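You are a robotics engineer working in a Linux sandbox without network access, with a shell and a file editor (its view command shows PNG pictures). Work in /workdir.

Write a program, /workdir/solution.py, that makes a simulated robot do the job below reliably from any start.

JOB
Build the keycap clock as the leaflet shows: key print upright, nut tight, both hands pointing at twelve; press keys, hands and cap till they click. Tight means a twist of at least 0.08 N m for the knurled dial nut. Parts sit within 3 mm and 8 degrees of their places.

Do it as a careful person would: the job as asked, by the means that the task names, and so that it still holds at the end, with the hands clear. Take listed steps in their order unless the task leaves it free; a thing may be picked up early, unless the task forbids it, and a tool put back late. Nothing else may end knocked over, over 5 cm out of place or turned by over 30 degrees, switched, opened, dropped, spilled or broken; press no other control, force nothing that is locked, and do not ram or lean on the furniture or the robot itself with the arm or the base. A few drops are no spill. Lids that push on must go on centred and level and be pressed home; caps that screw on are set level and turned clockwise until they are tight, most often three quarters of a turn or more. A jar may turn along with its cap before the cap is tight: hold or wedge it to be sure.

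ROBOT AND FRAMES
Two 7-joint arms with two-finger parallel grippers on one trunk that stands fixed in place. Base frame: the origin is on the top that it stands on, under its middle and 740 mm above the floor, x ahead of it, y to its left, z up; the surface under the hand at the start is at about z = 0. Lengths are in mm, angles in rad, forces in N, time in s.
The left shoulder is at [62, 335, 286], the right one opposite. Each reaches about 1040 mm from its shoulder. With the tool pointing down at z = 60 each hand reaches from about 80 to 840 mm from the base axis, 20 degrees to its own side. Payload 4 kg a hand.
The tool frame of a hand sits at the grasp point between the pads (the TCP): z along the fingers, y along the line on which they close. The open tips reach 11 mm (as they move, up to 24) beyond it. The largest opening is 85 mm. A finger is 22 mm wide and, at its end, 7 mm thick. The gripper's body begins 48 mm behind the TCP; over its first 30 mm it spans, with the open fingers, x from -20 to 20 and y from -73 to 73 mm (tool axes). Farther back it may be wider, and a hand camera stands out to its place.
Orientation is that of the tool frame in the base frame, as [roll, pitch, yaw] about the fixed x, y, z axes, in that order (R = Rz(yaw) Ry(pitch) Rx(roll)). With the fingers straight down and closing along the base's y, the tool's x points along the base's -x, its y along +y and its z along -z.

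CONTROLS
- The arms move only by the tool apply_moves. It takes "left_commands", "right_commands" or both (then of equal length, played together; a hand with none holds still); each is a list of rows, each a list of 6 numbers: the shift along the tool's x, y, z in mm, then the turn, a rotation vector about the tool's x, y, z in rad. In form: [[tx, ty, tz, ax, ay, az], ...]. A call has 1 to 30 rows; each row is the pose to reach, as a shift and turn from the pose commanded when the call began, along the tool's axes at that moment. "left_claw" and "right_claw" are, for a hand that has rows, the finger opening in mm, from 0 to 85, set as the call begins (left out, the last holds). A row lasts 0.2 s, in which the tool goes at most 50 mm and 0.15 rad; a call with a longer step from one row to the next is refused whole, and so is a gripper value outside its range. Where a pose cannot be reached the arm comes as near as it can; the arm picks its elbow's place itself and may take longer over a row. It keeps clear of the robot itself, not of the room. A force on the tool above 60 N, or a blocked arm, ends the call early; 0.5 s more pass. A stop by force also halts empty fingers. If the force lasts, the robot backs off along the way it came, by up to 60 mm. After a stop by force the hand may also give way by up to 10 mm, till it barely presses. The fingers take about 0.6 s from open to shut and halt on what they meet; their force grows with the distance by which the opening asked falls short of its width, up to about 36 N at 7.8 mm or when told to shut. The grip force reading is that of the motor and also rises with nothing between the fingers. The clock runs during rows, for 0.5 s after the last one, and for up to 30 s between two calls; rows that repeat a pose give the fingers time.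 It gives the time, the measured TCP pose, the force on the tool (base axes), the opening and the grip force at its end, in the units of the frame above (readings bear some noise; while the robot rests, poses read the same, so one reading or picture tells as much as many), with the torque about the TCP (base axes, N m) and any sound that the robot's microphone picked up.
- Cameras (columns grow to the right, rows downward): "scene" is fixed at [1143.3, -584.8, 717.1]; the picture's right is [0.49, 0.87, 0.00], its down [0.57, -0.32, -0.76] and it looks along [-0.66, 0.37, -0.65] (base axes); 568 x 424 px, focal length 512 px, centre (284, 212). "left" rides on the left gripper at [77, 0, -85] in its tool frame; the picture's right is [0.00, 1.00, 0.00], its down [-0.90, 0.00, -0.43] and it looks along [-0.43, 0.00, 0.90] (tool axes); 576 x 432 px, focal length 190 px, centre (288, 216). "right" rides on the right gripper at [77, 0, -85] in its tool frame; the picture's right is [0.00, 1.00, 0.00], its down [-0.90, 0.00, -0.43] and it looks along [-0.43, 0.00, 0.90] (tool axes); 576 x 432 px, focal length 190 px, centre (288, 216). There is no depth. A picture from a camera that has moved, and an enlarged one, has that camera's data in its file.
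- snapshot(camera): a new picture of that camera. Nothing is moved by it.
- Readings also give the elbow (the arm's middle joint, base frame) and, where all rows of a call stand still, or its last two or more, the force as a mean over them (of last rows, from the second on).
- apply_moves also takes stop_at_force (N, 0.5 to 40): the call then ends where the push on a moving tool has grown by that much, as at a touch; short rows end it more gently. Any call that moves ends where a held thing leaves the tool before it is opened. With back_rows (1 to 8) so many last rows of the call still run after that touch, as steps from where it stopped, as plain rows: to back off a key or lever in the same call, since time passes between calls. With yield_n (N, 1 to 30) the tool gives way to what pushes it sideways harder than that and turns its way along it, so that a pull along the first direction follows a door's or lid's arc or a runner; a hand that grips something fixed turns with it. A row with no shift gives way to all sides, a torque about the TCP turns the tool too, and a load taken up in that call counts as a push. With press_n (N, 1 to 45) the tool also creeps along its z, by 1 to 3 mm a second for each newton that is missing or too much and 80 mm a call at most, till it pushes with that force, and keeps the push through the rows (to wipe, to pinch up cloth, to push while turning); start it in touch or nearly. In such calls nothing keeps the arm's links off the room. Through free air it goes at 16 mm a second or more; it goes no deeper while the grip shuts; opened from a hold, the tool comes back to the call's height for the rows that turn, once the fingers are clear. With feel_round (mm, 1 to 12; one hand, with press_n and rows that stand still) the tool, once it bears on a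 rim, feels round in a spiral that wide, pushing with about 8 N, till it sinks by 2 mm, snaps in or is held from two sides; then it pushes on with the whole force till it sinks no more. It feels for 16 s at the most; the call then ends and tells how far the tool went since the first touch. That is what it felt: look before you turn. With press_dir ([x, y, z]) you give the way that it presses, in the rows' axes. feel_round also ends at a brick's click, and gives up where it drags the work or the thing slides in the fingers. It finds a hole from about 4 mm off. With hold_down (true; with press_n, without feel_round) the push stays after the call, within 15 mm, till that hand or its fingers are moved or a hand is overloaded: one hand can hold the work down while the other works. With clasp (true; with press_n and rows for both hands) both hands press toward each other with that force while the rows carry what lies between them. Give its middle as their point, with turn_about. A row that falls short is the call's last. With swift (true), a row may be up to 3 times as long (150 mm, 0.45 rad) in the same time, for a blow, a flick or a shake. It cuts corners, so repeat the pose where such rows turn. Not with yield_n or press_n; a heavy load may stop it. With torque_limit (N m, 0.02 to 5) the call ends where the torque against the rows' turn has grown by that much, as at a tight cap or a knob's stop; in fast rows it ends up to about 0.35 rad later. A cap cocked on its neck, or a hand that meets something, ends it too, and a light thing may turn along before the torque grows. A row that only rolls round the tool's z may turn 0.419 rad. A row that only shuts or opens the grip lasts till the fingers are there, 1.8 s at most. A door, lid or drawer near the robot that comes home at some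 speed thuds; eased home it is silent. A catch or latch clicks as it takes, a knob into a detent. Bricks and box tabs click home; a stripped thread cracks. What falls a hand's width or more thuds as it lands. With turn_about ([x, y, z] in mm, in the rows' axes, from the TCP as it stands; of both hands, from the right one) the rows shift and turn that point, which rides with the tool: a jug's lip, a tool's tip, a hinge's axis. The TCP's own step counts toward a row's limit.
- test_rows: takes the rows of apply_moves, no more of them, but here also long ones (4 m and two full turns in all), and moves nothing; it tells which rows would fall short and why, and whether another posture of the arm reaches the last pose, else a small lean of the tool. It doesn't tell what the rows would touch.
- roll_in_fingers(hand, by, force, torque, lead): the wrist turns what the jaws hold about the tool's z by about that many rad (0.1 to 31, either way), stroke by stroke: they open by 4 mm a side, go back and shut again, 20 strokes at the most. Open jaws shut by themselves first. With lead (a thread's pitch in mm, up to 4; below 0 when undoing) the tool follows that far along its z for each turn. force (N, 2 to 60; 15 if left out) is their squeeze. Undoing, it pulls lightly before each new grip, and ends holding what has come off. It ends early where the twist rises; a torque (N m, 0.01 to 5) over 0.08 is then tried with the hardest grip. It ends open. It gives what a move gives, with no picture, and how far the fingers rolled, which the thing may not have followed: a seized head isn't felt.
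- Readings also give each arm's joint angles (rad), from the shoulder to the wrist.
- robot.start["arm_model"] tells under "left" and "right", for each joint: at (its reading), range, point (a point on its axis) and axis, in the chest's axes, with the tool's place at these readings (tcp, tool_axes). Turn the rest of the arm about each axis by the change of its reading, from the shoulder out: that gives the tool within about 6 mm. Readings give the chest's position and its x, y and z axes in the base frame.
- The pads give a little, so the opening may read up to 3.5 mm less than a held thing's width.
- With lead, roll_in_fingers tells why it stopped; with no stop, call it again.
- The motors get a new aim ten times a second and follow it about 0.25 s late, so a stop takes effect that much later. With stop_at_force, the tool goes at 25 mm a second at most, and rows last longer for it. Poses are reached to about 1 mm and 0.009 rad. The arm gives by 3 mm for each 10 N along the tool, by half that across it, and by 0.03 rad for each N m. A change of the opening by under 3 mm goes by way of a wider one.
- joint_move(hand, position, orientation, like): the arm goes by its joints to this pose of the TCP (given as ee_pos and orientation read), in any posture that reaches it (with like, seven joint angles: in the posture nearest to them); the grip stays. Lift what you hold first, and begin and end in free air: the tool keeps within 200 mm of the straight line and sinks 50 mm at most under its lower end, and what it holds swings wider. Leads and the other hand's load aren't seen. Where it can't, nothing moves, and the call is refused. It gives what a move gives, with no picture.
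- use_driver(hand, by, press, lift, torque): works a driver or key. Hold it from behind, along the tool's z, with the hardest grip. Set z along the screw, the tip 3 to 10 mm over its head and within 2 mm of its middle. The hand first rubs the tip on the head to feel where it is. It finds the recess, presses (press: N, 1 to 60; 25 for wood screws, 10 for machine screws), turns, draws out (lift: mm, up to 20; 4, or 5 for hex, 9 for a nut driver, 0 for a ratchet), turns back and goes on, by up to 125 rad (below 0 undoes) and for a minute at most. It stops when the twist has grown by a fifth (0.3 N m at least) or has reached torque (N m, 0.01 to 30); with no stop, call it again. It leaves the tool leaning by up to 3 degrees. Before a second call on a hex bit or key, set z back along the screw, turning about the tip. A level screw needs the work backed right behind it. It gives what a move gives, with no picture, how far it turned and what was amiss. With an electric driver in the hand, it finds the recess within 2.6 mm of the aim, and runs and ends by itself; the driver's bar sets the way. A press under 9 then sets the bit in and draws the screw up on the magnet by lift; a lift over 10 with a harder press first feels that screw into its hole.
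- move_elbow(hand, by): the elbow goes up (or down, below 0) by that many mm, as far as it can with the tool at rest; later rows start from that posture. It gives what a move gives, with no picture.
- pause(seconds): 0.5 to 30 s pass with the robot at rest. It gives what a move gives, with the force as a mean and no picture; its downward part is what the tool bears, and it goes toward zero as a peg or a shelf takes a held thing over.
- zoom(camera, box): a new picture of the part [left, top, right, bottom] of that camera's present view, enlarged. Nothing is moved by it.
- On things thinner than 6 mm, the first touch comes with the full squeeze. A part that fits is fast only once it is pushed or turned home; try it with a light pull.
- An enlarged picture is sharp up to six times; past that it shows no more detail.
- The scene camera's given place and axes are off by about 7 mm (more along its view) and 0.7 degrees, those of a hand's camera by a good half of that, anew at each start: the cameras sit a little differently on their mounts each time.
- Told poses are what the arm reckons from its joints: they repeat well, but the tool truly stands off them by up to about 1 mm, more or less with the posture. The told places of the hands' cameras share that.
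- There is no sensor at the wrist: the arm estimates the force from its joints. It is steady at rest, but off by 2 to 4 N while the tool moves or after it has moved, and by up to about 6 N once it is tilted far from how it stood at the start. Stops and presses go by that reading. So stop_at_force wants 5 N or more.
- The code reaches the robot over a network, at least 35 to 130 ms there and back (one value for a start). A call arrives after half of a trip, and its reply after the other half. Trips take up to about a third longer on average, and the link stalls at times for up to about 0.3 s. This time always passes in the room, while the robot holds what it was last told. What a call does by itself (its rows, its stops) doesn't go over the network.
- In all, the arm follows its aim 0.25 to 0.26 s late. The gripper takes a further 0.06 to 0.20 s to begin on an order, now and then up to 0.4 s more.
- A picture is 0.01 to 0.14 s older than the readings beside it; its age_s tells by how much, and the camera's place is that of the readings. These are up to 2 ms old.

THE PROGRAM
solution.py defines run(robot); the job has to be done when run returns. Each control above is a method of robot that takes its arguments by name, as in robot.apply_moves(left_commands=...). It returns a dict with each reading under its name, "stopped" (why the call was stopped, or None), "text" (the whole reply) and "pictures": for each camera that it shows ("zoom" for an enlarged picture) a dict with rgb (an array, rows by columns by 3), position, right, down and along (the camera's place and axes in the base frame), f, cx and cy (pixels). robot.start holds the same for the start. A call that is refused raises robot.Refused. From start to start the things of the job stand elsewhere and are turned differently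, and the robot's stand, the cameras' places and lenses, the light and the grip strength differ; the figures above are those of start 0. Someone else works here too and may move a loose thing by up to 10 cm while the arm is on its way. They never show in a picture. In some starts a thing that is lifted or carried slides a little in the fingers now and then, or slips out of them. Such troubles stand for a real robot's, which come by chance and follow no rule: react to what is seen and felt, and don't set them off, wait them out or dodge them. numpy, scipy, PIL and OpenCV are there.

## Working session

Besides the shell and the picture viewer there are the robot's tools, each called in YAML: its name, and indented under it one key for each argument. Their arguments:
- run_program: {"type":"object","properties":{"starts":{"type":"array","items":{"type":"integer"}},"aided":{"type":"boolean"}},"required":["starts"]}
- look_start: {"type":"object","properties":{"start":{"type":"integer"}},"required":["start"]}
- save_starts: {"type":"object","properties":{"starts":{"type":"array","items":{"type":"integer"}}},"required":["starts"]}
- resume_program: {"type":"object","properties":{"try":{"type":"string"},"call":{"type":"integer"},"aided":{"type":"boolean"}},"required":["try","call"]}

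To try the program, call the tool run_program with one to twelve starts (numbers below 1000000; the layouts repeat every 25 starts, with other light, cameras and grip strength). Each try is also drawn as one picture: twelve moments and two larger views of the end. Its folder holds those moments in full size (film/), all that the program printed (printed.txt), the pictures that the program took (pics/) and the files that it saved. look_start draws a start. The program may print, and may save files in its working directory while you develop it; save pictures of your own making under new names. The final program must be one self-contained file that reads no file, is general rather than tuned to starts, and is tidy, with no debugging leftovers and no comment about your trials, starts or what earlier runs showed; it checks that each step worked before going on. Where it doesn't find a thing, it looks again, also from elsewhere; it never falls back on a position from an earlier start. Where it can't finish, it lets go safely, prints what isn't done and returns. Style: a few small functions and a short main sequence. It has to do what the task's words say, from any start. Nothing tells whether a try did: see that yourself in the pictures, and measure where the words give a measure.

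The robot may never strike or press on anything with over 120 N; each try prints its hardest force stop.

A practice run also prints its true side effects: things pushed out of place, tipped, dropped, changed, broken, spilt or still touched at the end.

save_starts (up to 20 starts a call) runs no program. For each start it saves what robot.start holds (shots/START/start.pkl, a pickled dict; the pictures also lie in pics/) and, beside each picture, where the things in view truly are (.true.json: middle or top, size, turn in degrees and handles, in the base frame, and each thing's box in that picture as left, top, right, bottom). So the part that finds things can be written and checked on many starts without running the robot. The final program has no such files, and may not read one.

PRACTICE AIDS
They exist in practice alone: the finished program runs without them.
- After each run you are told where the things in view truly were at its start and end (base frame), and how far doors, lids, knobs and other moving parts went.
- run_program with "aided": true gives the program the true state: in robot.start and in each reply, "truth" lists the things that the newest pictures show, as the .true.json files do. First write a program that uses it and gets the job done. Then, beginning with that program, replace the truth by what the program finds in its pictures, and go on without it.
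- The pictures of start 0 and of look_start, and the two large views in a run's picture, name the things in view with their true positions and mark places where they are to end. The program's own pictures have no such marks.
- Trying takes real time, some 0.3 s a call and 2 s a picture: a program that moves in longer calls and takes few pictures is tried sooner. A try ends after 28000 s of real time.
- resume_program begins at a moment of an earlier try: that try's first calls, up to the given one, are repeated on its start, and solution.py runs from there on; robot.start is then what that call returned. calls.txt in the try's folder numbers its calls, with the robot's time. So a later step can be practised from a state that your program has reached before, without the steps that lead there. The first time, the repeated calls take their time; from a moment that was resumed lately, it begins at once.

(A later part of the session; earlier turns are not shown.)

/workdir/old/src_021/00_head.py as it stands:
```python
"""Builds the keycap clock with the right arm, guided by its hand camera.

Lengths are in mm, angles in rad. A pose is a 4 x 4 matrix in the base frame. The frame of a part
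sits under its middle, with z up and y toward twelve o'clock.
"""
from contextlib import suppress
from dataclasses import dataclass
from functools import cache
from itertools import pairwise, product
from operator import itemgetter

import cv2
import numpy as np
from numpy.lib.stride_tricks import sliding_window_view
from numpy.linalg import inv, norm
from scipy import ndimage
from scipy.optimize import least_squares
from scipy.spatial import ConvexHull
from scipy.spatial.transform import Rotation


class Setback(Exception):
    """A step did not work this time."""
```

```bash
cd /workdir && ls && ls src dev old && cat src/46_map.py && cat dev/t12.py && cat build
```

```text
build
dev
lg
log.txt
mont.py
old
pics
runs
shots
sm
solution.py
src
start0
tmp
dev:
base.py
cal0.py
collect.py
collect2.py
e1.py
e2.py
e3.py
e4.py
e5.py
e6.py
e7.py
ed.py
endm.py
harness.py
meas.py
meas2.py
off.py
scores.py
t1.py
t10.py
t11.py
t12.py
t13.py
t14.py
t2.py
t3.py
t4.py
t5.py
t6.py
t7.py
t8.py
t9.py
x.py

old:
final_a.py
final_b.py
src1
src_021

src:
00_head.py
10_geom.py
20_parts.py
30_view.py
40_find.py
42_pose.py
44_print.py
46_map.py
50_arm.py
60_grasp.py
70_build.py

def mosaic(views, height):
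    """The tones of a level plane as a map, from overlapping pictures with different exposures."""
    plane = grid(XS, YS, height)
    result = np.full(plane.shape, np.nan, np.float32)
    for view in views:
        tone, seen = tones(view.colours(plane)), view.covers(view.project(plane), 2)
        overlap = seen & np.isfinite(result[..., 0])
        offset = np.median((result - tone)[overlap], axis=0) if overlap.any() else 0
        result[seen & ~overlap] = tone[seen & ~overlap] + offset
    return result


def cells(points):
    return points[..., :2] - [XS[0], YS[0]]


def nearest_cells(points):
    index = np.clip(np.rint(cells(points)), 0, [len(XS) - 1, len(YS) - 1]).astype(int)
    return index[..., 1], index[..., 0]


def region(points):
    """The cells of the map within the convex hull of some points."""
    corners = cv2.convexHull(np.int32(16 * cells(points)))
    return cv2.fillConvexPoly(np.zeros((len(YS), len(XS)), np.uint8), corners, 1, shift=4) > 0


def opened(mask, diameter):
    return cv2.morphologyEx(np.uint8(mask), cv2.MORPH_OPEN, disc(diameter))


def patches(contrast):
    """The cells in which a contrast is over one, but for specks and thin lines."""
    over = ndimage.gaussian_filter(np.fmin(contrast, 1.8), 1) > 0.95
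    return cv2.morphologyEx(opened(over, 3), cv2.MORPH_CLOSE, disc(5)) > 0


def find_board(tone, dial):
    """The board's cells: the rectangle in the colour that surrounds the dial."""
    around = region(moved(dial, ring(145))) & ~region(moved(dial, ring(125)))
    alike = norm((tone - np.nanmedian(tone[around], axis=0))[..., :2], axis=2) < 0.06
    labels, _ = ndimage.label(opened(alike, 15))
    largest = np.bincount(labels[around & (labels > 0)], minlength=1).argmax()
    box = cv2.minAreaRect(np.float32(grid(XS, YS, 0)[labels == largest, :2]))
    return region(cv2.boxPoints(box))


class Bench:
    """What a look from above tells: the surfaces, the loose things on them, and how high all is."""

    def __init__(self, views, dial, fitted, earlier=None):
        self.eye, self.dial, self.level = views[0].eye, dial, dial[2, 3] - DIAL_THICKNESS
        tone = mosaic(views, self.level)
        self.board = find_board(tone, dial)
        self.tone = tone - np.nanmedian(tone[self.board], axis=0)
        odd = self.standing_out(dial, fitted)
        if earlier and norm(earlier.eye - self.eye) < 5 and norm(earlier.dial - dial) < 1.5:
            odd |= self.changed_since(earlier)
        large = cv2.dilate(opened(odd, 45), disc(5)) > 0
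        behind = (YS[:, None] > dial[1, 3]) & (XS > 160) & ~self.board
        leaflet = np.logical_or.accumulate(ndimage.binary_propagation(large & behind, mask=odd & behind))
        rim = np.pad(np.zeros_like(odd[2:-2, 2:-2]), 2, constant_values=True)
        small = opened(odd & ~large & ~leaflet, 5) > 0
        self.loose = ndimage.binary_fill_holes(small & ~ndimage.binary_propagation(rim, mask=small))
        self.floor = np.where(region(moved(dial, ring(101))), dial[2, 3], self.board * self.level)
        self.fixed = np.maximum(self.floor, np.minimum(LEAFLET_SLOPE * leaflet.cumsum(0), LEAFLET_HEIGHT))
        for points in fixtures(fitted) + [HANGER]:
            self.fixed = np.maximum(self.fixed, region(moved(dial, points)) * moved(dial, points)[:, 2].max())
        self.padded = ndimage.maximum_filter(np.maximum(self.fixed, self.floor + 16 * self.loose), 31)

    def cast(self, points, height):
        """Where the lines of sight through some points meet a level plane."""
        return self.eye + (points - self.eye) * (height - self.eye[2]) / (points[..., 2:] - self.eye[2])

    def covered(self, pose, points, margin=0):
        return cv2.dilate(np.uint8(region(self.cast(moved(pose, points), self.level))), disc(2 * margin)) > 0

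    def standing_out(self, dial, fitted):
        """The cells that show neither the table, the board nor the clock."""
        face = self.covered(dial, ring(FACE_RADIUS - 3))
        clock = self.covered(dial, np.r_[ring(101), ring(101, -DIAL_THICKNESS)], 2) & ~face
        for points in fixtures(fitted) + [TWELVE_MARK, HANGER]:
            clock |= self.covered(dial, points, 2)
        contrast = np.zeros(face.shape)
        for surface in (~self.board, self.board, face):
            change = self.tone[surface] - np.nanmedian(self.tone[surface], axis=0)
            contrast[surface] = norm(change / [0.2, 0.065, 0.75], axis=1)
        return patches(np.where(clock, 0, contrast))

    def changed_since(self, earlier):
        """The cells on and around the clock that differ from an earlier look from the same place."""
        nearest = np.clip(self.tone, cv2.erode(earlier.tone, disc(3)), cv2.dilate(earlier.tone, disc(3)))
        change = norm((self.tone - nearest) / [0.08, 0.06, 0.3], axis=2)
        return patches(np.where(self.covered(self.dial, ring(125)), change, 0))

    def things(self):
        """The middle of each loose thing, with its looks."""
        depth = ndimage.gaussian_filter(ndimage.distance_transform_edt(self.loose), 1)
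        labels, _ = ndimage.label(self.loose)
        for peak in map(tuple, np.argwhere((depth == ndimage.maximum_filter(depth, 19)) & (depth > 3.5))):
            patch = np.argwhere(labels == labels[peak])
            distances = norm(patch - peak, axis=1)
            core = self.tone[tuple(patch[distances < depth[peak]].T)]
            looks = *np.median(core[:, :2], 0), np.percentile(core[:, 2], 35), depth[peak], distances.max()
            y, x = patch[distances < 14].mean(0) + [YS[0], XS[0]]
            yield self.cast(np.array([x, y, self.level]), self.floor[peak] + 6), np.array(looks)

    def take_away(self, part, pose):
        self.loose = opened(self.loose & ~self.covered(pose, part.points, 5), 5) > 0

    def clearance(self, points):
        """How far the lowest of some points stays above whatever is under it."""
        under = nearest_cells(points)
        top = np.maximum(self.fixed[under], self.floor[under] + 16 * self.loose[under])
        return (points[..., 2] - top).min(-1)

    def headroom(self, points):
        """How far the lowest of some points stays above whatever is near it."""
        return (points[:, 2] - self.padded[nearest_cells(points)]).min()

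    def room(self):
        """For each cell of the board, how far it is from the next thing or edge."""
        return ndimage.distance_transform_edt((self.fixed == self.level) & ~self.loose)

    def free_spot(self, near):
        """A place on the board with room around it, where the tool can point straight down."""
        places = grid(XS, YS, self.level)
        awkward = np.maximum(abs(norm((places - SHOULDER)[..., :2], axis=2) - 490) - 130, 0)
        merit = np.minimum(self.room(), 45) - 0.3 * awkward - 0.02 * norm(places - near, axis=2)
        return places.reshape(-1, 3)[merit.argmax()]
exec(open("/workdir/dev/t11.py").read().split("ims=[]")[0])
dial=recal(25,112);ims=[];p=np.array([758,-227,16.])
for n in surveys(25,112)[-18:-15]:
    b=bench(25,112,n,dial,KEYS[:10]);r,c=nearest_cells(b.cast(p,b.level));sl=np.s_[r-40:r+40,c-40:c+40]
    im=cv2.resize(b.view.colours(grid(XS,YS,b.level))[sl][::-1],None,fx=3,fy=3)
    cv2.drawContours(im,cv2.findContours(cv2.resize(np.uint8(b.standing_out(b.dial,KEYS[:10])[sl][::-1]),None,fx=3,fy=3),1,1)[0],-1,(255,0,255));ims.append(im)
    print(n,[(q.round(),l) for q,l in b.things() if norm(q-p)<30],np.median(b.tone[r-5:r+6,c-5:c+6].reshape(-1,3),0),im[120,105],im[10,10])
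cv2.imwrite("tmp/a.png",np.hstack(ims)[...,::-1])
#!/usr/bin/env python3
import glob,sys,ast,re,collections
s="\n\n\n".join(open(f).read().strip("\n") for f in sorted(glob.glob("/workdir/src/*.py")))+"\n"
s=re.sub(r"\n{4,}","\n\n\n",s)
for i,l in enumerate(s.split("\n"),1):
    if len(l)>110: print("long",i,len(l),l.strip()[:50])
t=ast.parse(s);use=collections.Counter()
for n in ast.walk(t):
    if isinstance(n,ast.Name) and isinstance(n.ctx,ast.Load): use[n.id]+=1
    if isinstance(n,ast.Attribute) and isinstance(n.ctx,ast.Load): use[n.attr]+=1
defs=set(dir(__builtins__))
for n in ast.walk(t):
    names=[n.name] if isinstance(n,(ast.FunctionDef,ast.ClassDef)) else [n.asname or n.name] if isinstance(n,ast.alias) else [n.id] if isinstance(n,ast.Name) and isinstance(n.ctx,ast.Store) else [n.attr] if isinstance(n,ast.Attribute) and isinstance(n.ctx,ast.Store) else [n.arg] if isinstance(n,ast.arg) else [n.name] if isinstance(n,ast.ExceptHandler) and n.name else []
    defs|=set(names)
    for k in names:
        if not use[k] and k not in("_","__init__","run"): print("unused",k)
print("undefined",{n.id for n in ast.walk(t) if isinstance(n,ast.Name)}-defs, len(s.split("\n")),"lines")
open("/workdir/solution.py","w").write(s+"".join(open(f).read() for f in sys.argv[1:]))
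```

```bash
cd /workdir && cat dev/t11.py; echo -----; cat dev/t13.py; echo -----; cat dev/t14.py; echo ----; cat dev/off.py; echo ----; cat dev/endm.py; nproc
```

```text
exec(open("/workdir/dev/off.py").read())
def bench(run,start,n,dial,fitted,earlier=None):
    vs=[V(run,start,n+i) for i in(1,2,3)];dial=find_dial(dial,vs[0],fitted);b=Bench(vs,dial,fitted,earlier);b.view=vs[0];return b
def show(b):
    im=b.view.colours(grid(XS,YS,b.level))
    r,c=nearest_cells(b.cast(b.dial[:3,3],b.level));sl=np.s_[r-130:r+130,c-130:c+130]
    im=im[sl][::-1].copy();cv2.drawContours(im,cv2.findContours(np.uint8(b.loose[sl][::-1]),1,1)[0],-1,(255,0,255));return im
ims=[]
dial=recal(23,16);b0=bench(23,16,364,dial,KEYS[:10])
for n in (411,454,497):
    b=bench(23,16,n,b0.dial,KEYS[:10],b0);ims.append(show(b))
    print(norm(b.eye-b0.eye).round(1),norm(b.dial-b0.dial).round(1),[(p.round(),np.log1p(((l-KEYS[10].looks)/[.08,.08,.2,1.7,6])**2).sum().round(1)) for p,l in b.things() if norm(p-dial[:3,3])<130])
pose=shift(500,-239,46.2)@turn(z=np.radians(-25))@turn(x=np.pi)
b.take_away(KEYS[10],pose);t=time.time()
try: print([P(x) for x in choose_grip(KEYS[10],pose,b.dial,b)],time.time()-t)
except Setback as e: print(e)
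for start in (12,13,14,21):
    dial=recal(23,start);S=surveys(23,start)[1:]
    for k in (10,3)[:1+(start<21)]:
        b0=bench(23,start,S[k],dial,KEYS[:k]);b=bench(23,start,S[k+1],b0.dial,KEYS[:k],b0);ims.append(show(b));print(start,k,norm(b.eye-b0.eye).round(1),norm(b.dial-b0.dial).round(1),end="; ")
cv2.imwrite("tmp/a.png",np.vstack([np.hstack(ims[:5]),np.hstack(ims[5:10])])[...,::-1])
-----
import os;os.environ["OMP_NUM_THREADS"]=os.environ["OPENBLAS_NUM_THREADS"]="1"
exec(open("/workdir/dev/t11.py").read().split("ims=[]")[0])
import multiprocessing as mp
def work(d):
    run,start=int(d[5:8]),int(d.split("start")[1])
    try: dial=recal(run,start)
    except Setback: return None
    b=bench(run,start,surveys(run,start)[1],dial,[])
    th=list(b.things());out={}
    for k in (9,10):
        p=min(th,key=lambda o:(((o[1]-KEYS[k].looks)/[.08,.08,.2,1.7,6])**2).sum()+99*((o[0][0]>520)!=(k==10)))[0]
        if (start,k)==(112,10): p=np.array([759,-227,18.])
        r,c=nearest_cells(b.cast(p,b.level));ref=0 if b.board[r,c] else np.nanmedian(b.tone[~b.board],0)
        out[k]=b.tone[r-16:r+17,c-16:c+17]-ref
    free=~(cv2.dilate(np.uint8(b.covered(b.dial,ring(125))),disc(9))>0)&(b.padded<40)
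    for p,l in th:
        if l[3]>5 or l[2]<-.6: free&=norm(grid(XS,YS,0)[...,:2]-b.cast(p,b.level)[:2],axis=2)>l[4]+12
    if start==112: free&=norm(grid(XS,YS,0)[...,:2]-[762,-227],axis=2)>25
    inner=free&(cv2.erode(np.uint8(b.board),disc(11))>0)
    table=free&~(cv2.dilate(np.uint8(b.board),disc(15))>0)&(YS[:,None]>-372)&(YS[:,None]<20)&(XS>140)&(XS<930)
    return start,len(th),out,np.where(inner[...,None],b.tone,0).astype(np.float16),np.nan_to_num(np.where(table[...,None],b.tone-np.nanmedian(b.tone[~b.board],0),0)).astype(np.float16)
with mp.Pool(2) as pool: res=[r for r in pool.map(work,sorted(glob.glob("runs/019_*")+glob.glob("runs/02[0135]_*"))) if r]
pickle.dump(res,open("tmp/tones.pkl","wb"));print([(r[0],r[1]) for r in res if r[1]!=16],len(res))
-----
exec(open("/workdir/dev/off.py").read())
res=pickle.load(open("tmp/tones.pkl","rb"))
def level(t,f,d):
    c=ndimage.gaussian_filter(np.fmin(f(np.nan_to_num(np.float32(t))),1.8),1).astype(np.float32)
    c=cv2.morphologyEx(cv2.morphologyEx(c,cv2.MORPH_OPEN,disc(3)),cv2.MORPH_CLOSE,disc(5))
    return cv2.erode(c,disc(d)).max()
def mk(a,b,dark,bright): return lambda t:np.sqrt((t[...,0]/a)**2+(t[...,1]/b)**2+np.where(t[...,2]>0,t[...,2]/bright,t[...,2]/dark)**2)
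for s in [(.2,.065,.75,.75),(.2,.065,.75,.4),(.12,.06,.75,.75),(.12,.06,.75,.45),(.1,.055,.9,.5),(.08,.05,1,.5)]:
    f=mk(*s)
    print(s,"grey",np.sort([level(r[2][9],f,9) for r in res])[:3],"white",np.sort([level(r[2][10],f,9) for r in res])[:3],"board",np.sort([level(r[3],f,5) for r in res])[[-20,-4,-1]],"table",np.sort([level(r[4],f,5) for r in res])[[-20,-4,-1]])
----
import glob,pickle,sys,time
exec("".join(open(f).read() for f in sorted(glob.glob("/workdir/src/*.py"))))
sys.path.insert(0,"/workdir"); from mont import mont
np.set_printoptions(precision=2,suppress=True,linewidth=200)
def mk(d,old=False,m=np.eye(4)):
    v=View.__new__(View);v.__dict__.update(d)
    if isinstance(v.rgb,bytes): v.rgb=cv2.imdecode(np.frombuffer(v.rgb,np.uint8),1)
    v.pose=v.pose@m;v.eye=v.pose[:3,3]
    if old: v.centre=v.centre-.5
    return v
def draw(view,solids,pose,size=200,extra=None,margin=1.4):
    uv=visible_edges(solids,pose,view)[1];uv=uv[view.covers(uv)]
    if not len(uv): return cv2.resize(view.rgb,(size,size))
    c=(uv.min(0)+uv.max(0))/2;k=size/margin/np.ptp(uv,axis=0).max()
    im=view.rgb.copy()
    if extra is not None: cv2.polylines(im,[cv2.convexHull(extra.astype(np.int32))],True,(255,0,255))
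    im=cv2.warpAffine(im,np.array([[k,0,size/2-k*c[0]],[0,k,size/2-k*c[1]]]),(size,size),flags=cv2.INTER_CUBIC)
    for u in (uv-c)*k+size/2: cv2.circle(im,tuple(int(round(a)) for a in u),0,(0,255,255),-1)
    return im
def label(im,t): cv2.putText(im,t,(2,12),0,.42,(0,0,0),3);cv2.putText(im,t,(2,12),0,.42,(255,255,0),1);return im
import json,re
def zooms(run,start):
    d=f"/workdir/runs/{run:03d}_start{start}"
    calls=[int(l.split()[0]) for l in open(d+"/calls.txt") if l.rstrip().endswith("zoom")]
    files=sorted(glob.glob(d+"/pics/*_zoom.png"),key=lambda f:int(f.split("/")[-1].split("_")[0]))
    return dict(zip(calls[-len(files):],files))
def V(run,start,call):
    f=zooms(run,start)[call];p=json.load(open(f[:-3]+"json"));p["rgb"]=cv2.imread(f)[...,::-1].copy()
    return View(p,pickle.load(open(f"/workdir/runs/{run:03d}_start{start}/out.pkl","rb"))[0])
def P(p): return "[%.1f %.1f %.1f | yaw %.1f tilt %.1f]"%(*p[:3,3],np.degrees(heading(p[:,0])),np.degrees(tilt(p)))
import os
def raw(run,start,call):
    f=zooms(run,start)[call];p=json.load(open(f[:-3]+"json"));p["rgb"]=cv2.imread(f)[...,::-1].copy();return p
def surveys(run,start): return [int(l.split()[0]) for l in open(f"/workdir/runs/{run:03d}_start{start}/calls.txt") if "joint_move" in l]
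def recal(run,start):
    m,dial=calibrate([View(raw(run,start,c)) for c in list(zooms(run,start))[1:6]],35)
    f=f"/workdir/runs/{run:03d}_start{start}/out.pkl"
    if not os.path.exists(f): pickle.dump((m,[]),open(f,"wb"))
    return dial
----
import sys,glob,cv2,numpy as np
ims=[]
for d in sorted(glob.glob(f"/workdir/runs/{int(sys.argv[1]):03d}_start*"),key=lambda d:int(d.split("start")[1])):
    f=sorted(glob.glob(d+"/pics/*_zoom.png"),key=lambda f:int(f.split("/")[-1].split("_")[0]))[-2]
    im=cv2.resize(cv2.imread(f),(400,300),interpolation=cv2.INTER_AREA)
    cv2.putText(im,d.split("start")[1],(4,20),0,.7,(0,255,255),2);ims.append(im)
while len(ims)%4: ims.append(ims[0]*0)
cv2.imwrite("/workdir/tmp/end.png",np.vstack([np.hstack(ims[i:i+4]) for i in range(0,len(ims),4)]))
2
```

```bash
cd /workdir && cat src/00_head.py src/10_geom.py src/20_parts.py src/30_view.py src/40_find.py
```

```text
"""Builds the keycap clock with the right arm, guided by its hand camera.

Each part, in the leaflet's order, is spotted by its colour from above, measured from close by, stood
upright if need be, and pressed on till it clicks; the nut is turned till it is tight. A step that
fails its check begins anew with a look from another place.

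Lengths are in mm, angles in rad. A pose is a 4 x 4 matrix in the base frame. The frame of a part
sits under its middle, with z up and y toward twelve o'clock.
"""
import re
from contextlib import suppress
from dataclasses import dataclass
from functools import cache
from itertools import pairwise, product
from operator import itemgetter

import cv2
import numpy as np
from numpy.lib.stride_tricks import sliding_window_view
from numpy.linalg import inv, norm
from scipy import ndimage
from scipy.optimize import least_squares
from scipy.spatial import ConvexHull
from scipy.spatial.transform import Rotation


class Setback(Exception):
    """A step did not work this time."""


# ---------------------------------------------------------------- geometry

UP = np.array([0.0, 0.0, 1.0])


def shift(x=0.0, y=0.0, z=0.0):
    pose = np.eye(4)
    pose[:3, 3] = x, y, z
    return pose


def turn(x=0.0, y=0.0, z=0.0):
    pose = np.eye(4)
    pose[:3, :3] = cv2.Rodrigues(np.array([x, y, z], float))[0]
    return pose


def step(row):
    """The pose for six numbers: a shift and a rotation vector."""
    return shift(*row[:3]) @ turn(*row[3:])


def as_row(pose):
    return np.r_[pose[:3, 3], Rotation.from_matrix(pose[:3, :3]).as_rotvec()]


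def moved(pose, points):
    return points @ pose[:3, :3].T + pose[:3, 3]


def heading(vector):
    return np.arctan2(vector[1], vector[0])


def tilt(pose):
    return np.arccos(np.clip(pose[2, 2], -1, 1))


def pointing_down(position, yaw):
    return shift(*position) @ turn(z=yaw) @ turn(x=np.pi)


def ring(radius, z=0.0, count=32):
    angles = np.arange(count) * 2 * np.pi / count
    return np.c_[radius * np.cos(angles), radius * np.sin(angles), np.full(count, z)]


def square(half, z):
    return np.array([[half, half, z], [-half, half, z], [-half, -half, z], [half, -half, z]], float)



# ---------------------------------------------------------------- shapes of the kit

def edge(a, b, normals):
    """A row for each mm of an edge: the point, the edge's direction, the normals of its two faces."""
    count = int(norm(b - a) + 0.9)
    return [[a + (i + 0.5) / count * (b - a), (b - a) / count, *normals] for i in range(count)]


def solid(*layers):
    """The edges of the convex solid around some layers of corners."""
    hull, rows = ConvexHull(np.concatenate(layers)), []
    for (face, corner), other in np.ndenumerate(hull.neighbors):
        normals = hull.equations[[face, other], :3]
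        if face < other and normals[0] @ normals[1] < 0.999:
            rows += edge(*hull.points[np.delete(hull.simplices[face], corner)], normals)
    return np.array(rows)


def outline(corners, facing=1):
    """The edges of a level figure that shows from above (1) or from below (-1)."""
    normals = [[0, 0, facing], [0, 0, 0]]
    return np.concatenate([edge(a, b, normals) for a, b in zip(corners, np.roll(corners, 1, 0))])


def reframed(shape, pose):
    return shape @ pose[:3, :3].T + np.r_[[pose[:3, 3]], np.zeros((3, 3))]


def hub(radius, bore):
    return np.r_[solid(ring(radius), ring(radius, 8.4)), outline(ring(bore, 8.4))]


def clock_hand(radius, bore, root, belly, length):
    half = np.array([[root, radius, 1.2], [belly, 0.69 * length, 1.2], [0, length, 1.2]])
    sides = [edge(*side[i:i + 2], [UP, -UP]) for side in (half, half * [-1, 1, 1]) for i in (0, 1)]
    return np.concatenate([hub(radius, bore)] + sides)


@dataclass(eq=False)
class Part:
    name: str
    kind: str
    shape: np.ndarray
    looks: tuple  # from afar: its tones against the board, half width and reach
    seat: tuple  # its place in the dial's frame
    width: float
    height: float

    @property
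    def points(self):
        return self.shape[:, 0]

    def middle(self, pose):
        return moved(pose, UP * self.height / 2)


def keycap(hour, colour):
    seat = (80 * np.sin(hour * np.pi / 6), 80 * np.cos(hour * np.pi / 6), 0)
    shape = np.r_[solid(square(8.95, 0), square(6.6, 13)), outline(square(7, 0), -1)]
    return Part(f"key F{hour}", "key", shape, (*colour, 9.5, 14), seat, 18, 13)


KEY_COLOURS = {
    "orange": (0.46, -0.48, -0.4), "yellow": (0.06, -0.89, -0.35), "green": (-0.57, -0.41, -0.8),
    "teal": (-0.75, 0.09, -0.55), "blue": (-0.26, 0.49, -0.4), "purple": (0.19, 0.54, -0.55),
    "pink": (0.32, 0.24, -0.1), "brown": (0.21, -0.15, -0.9), "black": (-0.06, 0.09, -0.9),
    "grey": (-0.09, 0.1, -0.05), "white": (-0.08, 0.08, 0.3), "red": (0.78, 0.02, -0.6)}
KEYS = [keycap(hour, colour) for hour, colour in enumerate(KEY_COLOURS.values(), 1)]
NUT = Part("dial nut", "nut", hub(11.6, 4.2), (0.15, -0.7, -0.25, 13, 15), (0, 0, 0), 23.2, 8.4)
HOUR_HAND = Part("hour hand", "hand", clock_hand(9, 3.2, 3.3, 5.1, 46),
                 (-0.06, 0.1, -0.9, 8, 38), (0, 0, 10.2), 18, 8.4)
MINUTE_HAND = Part("minute hand", "hand", clock_hand(7.5, 2.2, 3, 3.5, 66),
                   (0.84, 0.03, -0.4, 8, 57), (0, 0, 19.2), 15, 8.4)
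CAP = Part("cap", "cap", solid(ring(6.55), ring(6.55, 9), ring(3.5, 10.2), [[0, 0, 10.7]]),
           (-0.06, 0.1, -0.85, 5.5, 9.5), (0, 0, 28.2), 13, 10)
PARTS = KEYS + [NUT, HOUR_HAND, MINUTE_HAND, CAP]  # in the leaflet's order

FACE_RADIUS, DIAL_THICKNESS = 96.0, 24.0
TWELVE_MARK = np.array([[-6.5, 50.8, 0], [6.5, 50.8, 0], [0, 63.1, 0]])
FACE = np.r_[outline(ring(FACE_RADIUS, count=120))[::2], outline(TWELVE_MARK)]
STUB = solid(square(5.5, 0), square(5.5, 4.5))
THREAD = 6  # its length, and the nut's turns on it
SPINDLE_TOP = 33.5
SPINDLE = np.r_[ring(4), ring(2, SPINDLE_TOP)]
HANGER = square(13, -DIAL_THICKNESS) + [0, 108, 3]
LEAFLET_SLOPE, LEAFLET_HEIGHT = 2.2, 280  # it stands behind the board and leans back


def fixtures(fitted):
    """Points around each thing that stands on the dial's face."""
    stubs = [STUB[:, 0] + key.seat for key in KEYS if key not in fitted]
    return stubs + [part.points + part.seat for part in fitted] + [SPINDLE]

# ---------------------------------------------------------------- pictures

class View:
    """A picture with the pose and lens of its camera."""

    def __init__(self, picture, mount_error=np.eye(4)):
        told = shift(*picture["position"])
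        axes = np.array([picture["right"], picture["down"], picture["along"]]).T
        told[:3, :3] = Rotation.from_matrix(axes).as_matrix()
        self.pose = told @ mount_error
        self.eye = self.pose[:3, 3]
        self.rgb = np.asarray(picture["rgb"], np.uint8)
        self.focal, self.centre = picture["f"], np.array([picture["cx"], picture["cy"]]) - 0.5

    def project(self, points):
        local = (points - self.eye) @ self.pose[:3, :3]
        return local[..., :2] / np.maximum(local[..., 2:], 1) * self.focal + self.centre

    def covers(self, pixels, border=0):
        return ((pixels >= border) & (pixels <= np.array(self.rgb.shape[1::-1]) - 1 - border)).all(-1)

    def colours(self, points):
        """The colours seen at a two-dimensional array of points."""
        return sample(self.rgb, self.project(points))


def sample(image, pixels):
    return cv2.remap(image, pixels.astype(np.float32), None, cv2.INTER_LINEAR,
                     borderMode=cv2.BORDER_REPLICATE)


def grid(xs, ys, z):
    return np.stack(np.meshgrid(xs, ys, [z]), -1)[:, :, 0].astype(float)


def tones(rgb):
    """Redness, blueness and brightness on a log scale, so that light only adds an offset."""
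    red, green, blue = np.moveaxis(np.log(np.asarray(rgb, np.float32) + 15), -1, 0)
    return np.stack([red - green, blue - green, (red + green + blue) / 3], -1)


def disc(diameter):
    return cv2.getStructuringElement(cv2.MORPH_ELLIPSE, (int(diameter) | 1,) * 2)


def visible_edges(shape, pose, view):
    """The points on a shape's edges that show in the view, their pixels and their normals there."""
    eye = moved(inv(pose), view.eye)
    first, second = (((eye - shape[:, 0]) * shape[:, i]).sum(1) > 0 for i in (2, 3))
    sharp = (shape[:, 2] * shape[:, 3]).sum(1) < 0.7
    shape = shape[(first != second) | (first & sharp)]
    pixels = view.project(moved(pose, shape[:, 0]))
    along = view.project(moved(pose, shape[:, 0] + shape[:, 1])) - pixels
    return shape[:, 0], pixels, along[:, ::-1] * [1, -1] / (norm(along, axis=1, keepdims=True) + 1e-9)


def match_edges(shape, pose, view, reach):
    """For each point on a shape's edges: the sharpest step in colour across it, within reach."""
    points, pixels, normals = visible_edges(shape, pose, view)
    offsets = np.arange(-reach - 1, reach + 1.01, 0.25)
    across = pixels[:, None] + normals[:, None] * offsets[:, None]
    sideways = (normals[:, ::-1] * [1, -1])[:, None]
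    image = np.sqrt(view.rgb.astype(np.float32))
    profile = np.mean([sample(image, across + k * sideways) for k in range(-3, 4)], axis=0)
    steps = norm(profile[:, 8:] - profile[:, :-8], axis=2)
    offsets = offsets[4:-4]
    best = (steps * (1 - 0.4 * (offsets / reach) ** 4)).argmax(1)
    weights = np.clip(steps.max(1) / 0.5 - 0.3, 0, 1) * view.covers(pixels, 3)
    return points, normals, pixels + normals * offsets[best, None], weights


def edge_misses(pose, view, match):
    points, normals, found, _ = match
    return ((view.project(moved(pose, points)) - found) * normals).sum(1)


def fit_edges(shape, pose, views, reaches=(6, 3, 2), free=range(6)):
    """Moves a shape onto the edges in the views. Gives its pose and the share of edges that fit."""
    def varied(change):
        row = np.zeros(6)
        row[list(free)] = change
        return pose @ step(row * [1, 1, 1, 0.05, 0.05, 0.05])

    def residuals(change):
        trial = varied(change)
        return np.concatenate([0.3 * change] + [m[3] * edge_misses(trial, v, m) for v, m in pairs])

    for reach in reaches:
        pairs = [(view, match_edges(shape, pose, view, reach)) for view in views]
        pose = varied(least_squares(residuals, np.zeros(len(free)), loss="cauchy",
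                                    f_scale=reach / 3, ftol=1e-4).x)
    pairs = [(view, match_edges(shape, pose, view, 5)) for view in views]
    fits = [(m[3] * (abs(edge_misses(pose, v, m)) < 1.8))[v.covers(m[2])] for v, m in pairs]
    return pose, np.concatenate(fits + [np.zeros(5)]).mean()



def fit_turned(shape, pose, angles, views, free):
    """The best of the fits that begin at a pose turned by each of some angles."""
    fits = [fit_edges(shape, pose @ turn(z=angle), views, (10, 5, 2), free) for angle in angles]
    return max(fits, key=itemgetter(1))

# ---------------------------------------------------------------- finding things

XS, YS = np.arange(60.0, 1000.0), np.arange(-440.0, 150.0)  # the bench as a map, 1 px to the mm


def spot_face(view, height):
    """The rough middle of the dial's face: a bright disc in a dark rim."""
    slopes = np.array(np.gradient(tones(view.colours(grid(XS, YS, height)))[..., 2]))
    slopes /= norm(slopes, axis=0) + 0.05
    spokes = np.mgrid[-110:111, -110:111]
    peaks = []
    for radius in FACE_RADIUS + np.arange(-9, 10, 1.5):
        on_rim = abs(norm(spokes, axis=0) - radius) < 1
        votes = sum(cv2.filter2D(slope, -1, -spoke / radius * on_rim) for slope, spoke in zip(slopes, spokes))
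        peaks.append((votes.max() / on_rim.sum(), radius, cv2.minMaxLoc(votes)[3]))
    _, radius, (column, row) = max(peaks)
    return view.eye + ([XS[column], YS[row], height] - view.eye) * FACE_RADIUS / radius


def mark_contrast(view, dial, hidden):
    """How dark the place of the mark at twelve is against its surroundings, bar a hidden share of them."""
    probes = TWELVE_MARK.mean(0) + np.array([ring(2.5), ring(11)])
    inside, around = tones(view.colours(moved(dial, probes)))[..., 2]
    return np.quantile(around, hidden) - inside.mean()


def spot_dial(view, height, hidden=0.25):
    """The dial's rough pose, turned by the dark mark at twelve."""
    middle = shift(*spot_face(view, height))
    poses = [middle @ turn(z=yaw) for yaw in np.radians(range(360))]
    contrast = np.array([mark_contrast(view, pose, hidden) for pose in poses])
    if contrast.max() < 0.4:
        raise Setback("the dial is not in sight")
    return poses[ndimage.gaussian_filter1d(contrast, 2, mode="wrap").argmax()]


def dial_shape(fitted):
    hours = [reframed(key.shape if key in fitted else STUB, shift(*key.seat))[::2] for key in KEYS]
    return np.concatenate([FACE] + hours)


def track_dial(guess, views, fitted, angles=(0,)):
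    """The dial's exact pose, which has to be close to the guess."""
    dial, score = fit_turned(dial_shape(fitted), guess, angles, views, free=(0, 1, 5))
    if score < 0.45:
        raise Setback("the dial is not where it was")
    return dial


def find_dial(last, view, fitted):
    """The dial's pose from a view of the whole bench, whether or not it has been moved."""
    with suppress(Setback):
        dial = track_dial(last, [view], fitted)
        if norm(dial - last) < 4 and mark_contrast(view, dial, 0.7) > 0.3:
            return dial
    rough = spot_dial(view, last[2, 3], 0.7)
    return track_dial(shift(z=last[2, 3] - rough[2, 3]) @ rough, [view], fitted, (-0.1, 0, 0.1))


def calibrate(views, height):
    """How the camera sits off its told place, and the dial's pose, from several views of the dial."""
    def residuals(x):
        dial = shift(*x[6:9]) @ turn(z=x[9])
        return np.concatenate([m[3] * edge_misses(v.pose @ inv(v.pose @ step(x[:6])) @ dial, v, m)
                               for v, m in zip(views, matches)])

    shape = dial_shape([])
    fits = [fit_edges(shape, spot_dial(view, height), [view], (10, 6, 3, 2)) for view in views]
    matches = [match_edges(shape, pose, view, 2) for (pose, _), view in zip(fits, views)]
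    start = np.r_[np.zeros(6), fits[0][0][:3, 3], heading(fits[0][0][:, 0])]
    found = least_squares(residuals, start, loss="cauchy", x_scale="jac")
    if min(score for _, score in fits) < 0.5 or np.percentile(abs(found.fun), 90) > 2.5:
        raise Setback("the views of the dial do not agree")
    return step(found.x[:6]), shift(*found.x[6:9]) @ turn(z=found.x[9])
```

```bash
cd /workdir && cat src/50_arm.py src/60_grasp.py
```

```text
# ---------------------------------------------------------------- the arm

SHOULDER = np.array([60.0, -330.0, 285.8])
UPPER_ARM, FOREARM, WRIST_TO_TCP = 420.8, 314.3, 309.5
TIP = 24.3  # how far the nearly shut fingers reach beyond the TCP


def posture(tool):
    """Joint angles for a tool pose, with the elbow straight up."""
    wrist = tool[:3, 3] - WRIST_TO_TCP * tool[:3, 2] - SHOULDER
    reach = np.clip(norm(wrist), UPPER_ARM - FOREARM + 1, UPPER_ARM + FOREARM - 0.1)
    elbow = np.arccos((reach**2 - UPPER_ARM**2 - FOREARM**2) / (2 * UPPER_ARM * FOREARM))
    lift = np.arccos(wrist[2] / norm(wrist)) - np.arcsin(FOREARM * np.sin(elbow) / reach)
    rest = (turn(z=heading(wrist)) @ turn(y=lift + elbow)).T @ tool
    return np.array([heading(wrist), lift, 0.0, elbow, -heading(rest[:, 2]),
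                     np.arccos(np.clip(rest[2, 2], -1, 1)), heading(rest[2])])


def reachable(tool):
    joints = posture(tool)
    return (0.3 < joints[3] < 2.42 and abs(joints[4]) < 2.6
            and 0.2 < joints[5] < 1.95 and abs(joints[6]) < 2.85)


def path(start, goal):
    """Poses along a straight line, turning the way that keeps the joints off their ends."""
    first, last = posture(start), posture(goal)
    count = int(max(norm(goal[:3, 3] - start[:3, 3]) / 40, abs(last - first).max() / 0.14)) + 1
    while True:
        poses = []
        for share in np.linspace(0, 1, count + 1):
            q = first + share * (last - first)
            poses.append(shift(*(start + share * (goal - start))[:3, 3]) @ turn(z=q[0])
                         @ turn(y=q[1] + q[3]) @ turn(z=-q[4]) @ turn(y=q[5]) @ turn(z=np.pi - q[6]))
        if all(norm(as_row(inv(a) @ b)[3:]) < 0.145 for a, b in zip(poses, poses[1:])):
            return poses[1:]
        count += 1


class Arm:
    """The right arm with its gripper and camera."""

    def __init__(self, robot):
        self.robot, self.reply = robot, robot.start
        self.aim = self.tool
        first = robot.start["pictures"]["right"]
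        self.wide = View(first)
        self.mount = inv(self.tool) @ self.wide.pose
        self.mount_error = np.eye(4)
        self.clicked = False  # the present part has snapped on, and not popped off again
        self.loosened = False  # an earlier part has popped off

    @property
    def tool(self):
        rotation = Rotation.from_euler("xyz", self.reply["right_orientation"])
        return step(np.r_[self.reply["right_ee_pos"], rotation.as_rotvec()])

    @property
    def width(self):
        return self.reply["right_width"]

    def call(self, control, **arguments):
        try:
            self.reply = control(**arguments)
        except self.robot.Refused as refusal:
            raise Setback(refusal) from refusal
        for sound in re.findall("snap|pop", self.reply["text"].partition("heard:")[2]):
            self.loosened |= sound == "pop" and not self.clicked
            self.clicked = sound == "snap"

    def play(self, poses, claw=None, **options):
        """One call of apply_moves through poses of the base frame."""
        if claw is not None:
            options["right_claw"] = float(claw)
        rows = [as_row(inv(self.aim) @ pose).tolist() for pose in poses]
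        self.call(self.robot.apply_moves, right_commands=rows, **options)
        miss = as_row(inv(poses[-1]) @ self.tool)
        arrived = not self.reply["stopped"] and "press_n" not in options and norm(miss[:3]) < 2
        self.aim = poses[-1] @ step(miss * (0.3 if arrived and norm(miss[3:]) < 0.02 else 1))

    def move(self, goal, claw=None, **options):
        poses = path(self.aim, goal) + [goal]
        for first in range(0, len(poses), 20):
            self.play(poses[first:first + 20], claw, **options)
            if self.reply["stopped"]:
                raise Setback(self.reply["stopped"])
        if norm((goal - self.tool)[:3, 3]) > 1.5:
            self.play(path(self.aim, goal)[:3], claw, **options)
        miss = as_row(inv(goal) @ self.tool)
        if norm(miss[:3]) > 4 or norm(miss[3:]) > 0.05:
            raise Setback("the arm fell short of its goal")

    def rise(self, height):
        if self.aim[2, 3] < height:
            self.move(shift(z=height - self.aim[2, 3]) @ self.aim)

    def straighten(self, goal):
        """Goes by the joints to a pose in free air, with the elbow up."""
        orientation = Rotation.from_matrix(goal[:3, :3]).as_euler("xyz")
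        self.call(self.robot.joint_move, hand="right", position=goal[:3, 3].tolist(),
                  orientation=orientation.tolist(), like=posture(goal).tolist())
        self.aim = self.tool if self.reply["stopped"] else goal

    def roll(self, angle, **options):
        """Turns the tool about its own axis, clockwise as seen from above."""
        rows = [[0, 0, 0, 0, 0, a] for a in np.linspace(0, angle, int(angle / 0.4) + 2)[1:].tolist()]
        self.call(self.robot.apply_moves, right_commands=rows + rows[-1:], **options)
        self.aim = self.tool

    def set_claw(self, claw):
        self.play([self.aim], claw)

    def shut_on(self, width):
        self.set_claw(0)
        if not -5 < self.width - width < 1.5:
            raise Setback("the fingers did not close on it as expected")

    def press(self, *forces):
        """Presses with one force after the other, till there is a click."""
        for force in forces:
            if not self.clicked:
                self.play([self.aim] * 6, press_n=force)

    def look(self, point, zoom):
        """An enlarged picture around a point."""
        size = np.array(self.wide.rgb.shape[1::-1])
        half = size / (2 * zoom)
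        seen = moved(self.wide.pose @ inv(self.tool @ self.mount @ self.mount_error), np.asarray(point))
        middle = np.clip(self.wide.project(seen), half, size - half)
        box = np.r_[middle - half, middle + half].round().astype(int).tolist()
        return View(self.robot.zoom(camera="right", box=box)["pictures"]["zoom"], self.mount_error)



# ---------------------------------------------------------------- planning grips

ROOM = 12  # by how much the fingers open wider than a part


def block(xs, ys, zs, spacing):
    """Points through a box with these bounds, and through its mirror image on the tool's other side."""
    axes = [np.linspace(low, high, int((high - low) / spacing + 1.99)) for low, high in (xs, ys, zs)]
    points = np.array(list(product(*axes)))
    return np.r_[points, points * [1, -1, 1]]


@cache
def fingers(width):
    """The space in which the fingers open and shut around a thing of this width, in the tool frame."""
    shut, wide = width / 2, (width + ROOM) / 2
    return np.r_[block((-11, 11), (shut, wide + 7), (TIP - 12, TIP), 3.7),
                 block((-11, 11), (shut, wide + 14), (TIP - 30, TIP - 16), 7.4),
                 block((-14, 14), (shut, wide + 28), (-35, TIP - 40), 9.5)]


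HOUSING = np.r_[block((-20, 20), (7, 73), (-78, -48), 20),  # the gripper's body
                block((40, 100), (8, 25), (-110, -70), 20),  # its camera
                np.concatenate([ring(46, z, 12) for z in range(-320, -70, 30)])]  # the wrist


def viewpoint(point, side, bench):
    """A tool pose that aims at a point from close by, with the camera turned to one side."""
    outward = shift(*point) @ turn(z=heading(point - SHOULDER))
    for lean in sorted(product(np.linspace(-0.4, 0.4, 5), np.linspace(-0.9, 0.9, 37)), key=norm):
        tool = outward @ turn(*lean) @ pointing_down(85 * UP, side)
        if reachable(tool) and bench.headroom(moved(tool, HOUSING)) > 0:
            return tool
    raise Setback("it lies out of reach")


def firmness(part, grips):
    """The share of the part's flank that lies between the pads; its foot counts most."""
    half = 7 if part.kind == "key" else 3
    flank = np.array(list(product(np.linspace(-half, half, 7), [0], np.arange(1.5, part.height), [1])))
    x, _, z, _ = np.moveaxis(inv(grips) @ flank.T, 1, 0)
    return np.average((abs(x) < 11) & (z < TIP), axis=1, weights=np.exp(-flank[:, 2] / 8))


def ways_to_grip(part, pose, bench):
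    """Tool poses in the part's frame that are in reach and touch nothing else, each with its merit."""
    sides = {"key": range(0, 360, 90), "hand": (90, 270)}.get(part.kind, range(0, 360, 15))
    depths = np.array([shift(z=part.height / 2 - 1.2 - TIP + extra) for extra in np.arange(-8, 3.1, 0.5)])
    for side, pitch, across in product(np.radians(sides), np.radians(range(-180, 180, 5)), range(-6, 7, 3)):
        flank = pose @ turn(z=side)
        grips = pointing_down(UP * part.height / 2, 0) @ turn(y=pitch) @ shift(across) @ depths
        tools = flank @ grips
        if tools[0, 2, 2] > -0.57 or not (reachable(tools[-1]) and reachable(shift(z=60) @ tools[0])):
            continue
        swept = moved(tools[0], fingers(part.width)) + (tools - tools[0])[:, None, :3, 3]
        clear = np.minimum(bench.clearance(swept), bench.headroom(moved(tools[-1], HOUSING))) >= 1
        below_foot = np.maximum(1 - (grips @ [0, 0, TIP, 1])[:, 2] + 11 * abs(np.sin(pitch)), 0)
        merit = clear * (firmness(part, grips) - 0.05 * below_foot * (abs(pitch) < 1.3))
        if merit.max() > 0.05:
            worth = merit.max() - 5 * max(0.35 - merit.max(), 0) - 0.8 * abs(pitch) - 0.005 * abs(across)
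            yield turn(z=side) @ grips[merit.argmax()], worth


def seat_for(part, grip, dial):
    """The part's pose on the dial; a round one is turned to suit the wrist."""
    seat = dial @ shift(*part.seat)
    if part.kind in ("nut", "cap"):
        seat = seat @ turn(z=heading(seat[:3, 3] - SHOULDER) - heading((seat @ grip)[:, 0]))
    return seat


def fits_on(part, grip, dial, bench):
    """Whether the part can go straight onto its seat with this grip."""
    tool = seat_for(part, grip, dial) @ grip
    return (grip[2, 2] < -0.99 and grip[2, 3] < TIP + 3.5 and reachable(tool)
            and bench.headroom(moved(tool, HOUSING)) > 0)


def choose_grip(part, pose, dial, bench):
    """The tool's pose for the best grip, in the base frame and in the frame of the held part.

    Best is a grip that fits on at once and faces the dial, then the most upright one. Where there is
    no room for a square grip, the fingers come askew and turn the part as they shut.
    """
    middle, options = shift(*part.middle(pose)), []
    for skew in (0, 0.17, 0.35, 0.6):
        for axis in np.r_[np.eye(3), -np.eye(3)] if skew else [UP]:
            turned = middle @ turn(*skew * axis) @ inv(middle) @ pose
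            for grip, merit in ways_to_grip(part, turned, bench):
                seat = seat_for(part, grip, dial)
                facing = (dial - seat)[:3, 3] @ (seat @ grip)[:3, 0] / 80
                merit += fits_on(part, grip, dial, bench) * (0.5 + 0.02 * facing)
                options.append((merit - skew - 0.003 * abs(posture(turned @ grip)[6]), turned @ grip, grip))
        if any(firmness(part, grip[None]) > 0.35 for _, _, grip in options):
            break
    if not options:
        raise Setback("there is no room to grip it")
    return max(options, key=itemgetter(0))[1:]


def ways_to_set_down(part, grip, spot, bench):
    """Tool poses that leave a held part on the spot, each with its cost: upright, or else on its side."""
    body, room = np.r_[fingers(part.width), moved(inv(grip), part.points)], bench.room()
    for yaw, pitch in product(np.radians(range(0, 360, 15)), np.radians(range(-55, 56, 5))):
        tool = pointing_down(spot, yaw) @ turn(y=pitch) @ shift(*-part.middle(inv(grip)))
        tool = shift(z=0.8 - bench.clearance(moved(tool, body))) @ tool
        pose = tool @ inv(grip)
        points, cost = moved(pose, part.points), tilt(pose)
        if cost > 0.8 and part.kind != "hand":
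            cost = 1.2 + abs(cost - 1.75) + pose[:2, 2] @ (spot - SHOULDER)[:2] / 10000
        fall, crowding = points[:, 2].min() - spot[2], max(20 - room[nearest_cells(points)].min(), 0)
        clear = fall < 12 and bench.headroom(moved(tool, HOUSING)) > 1
        if clear and reachable(tool) and reachable(shift(z=60) @ tool):
            yield tool, cost + 0.05 * fall + 0.02 * crowding + 0.01 * abs(posture(tool)[4:]).sum()
```

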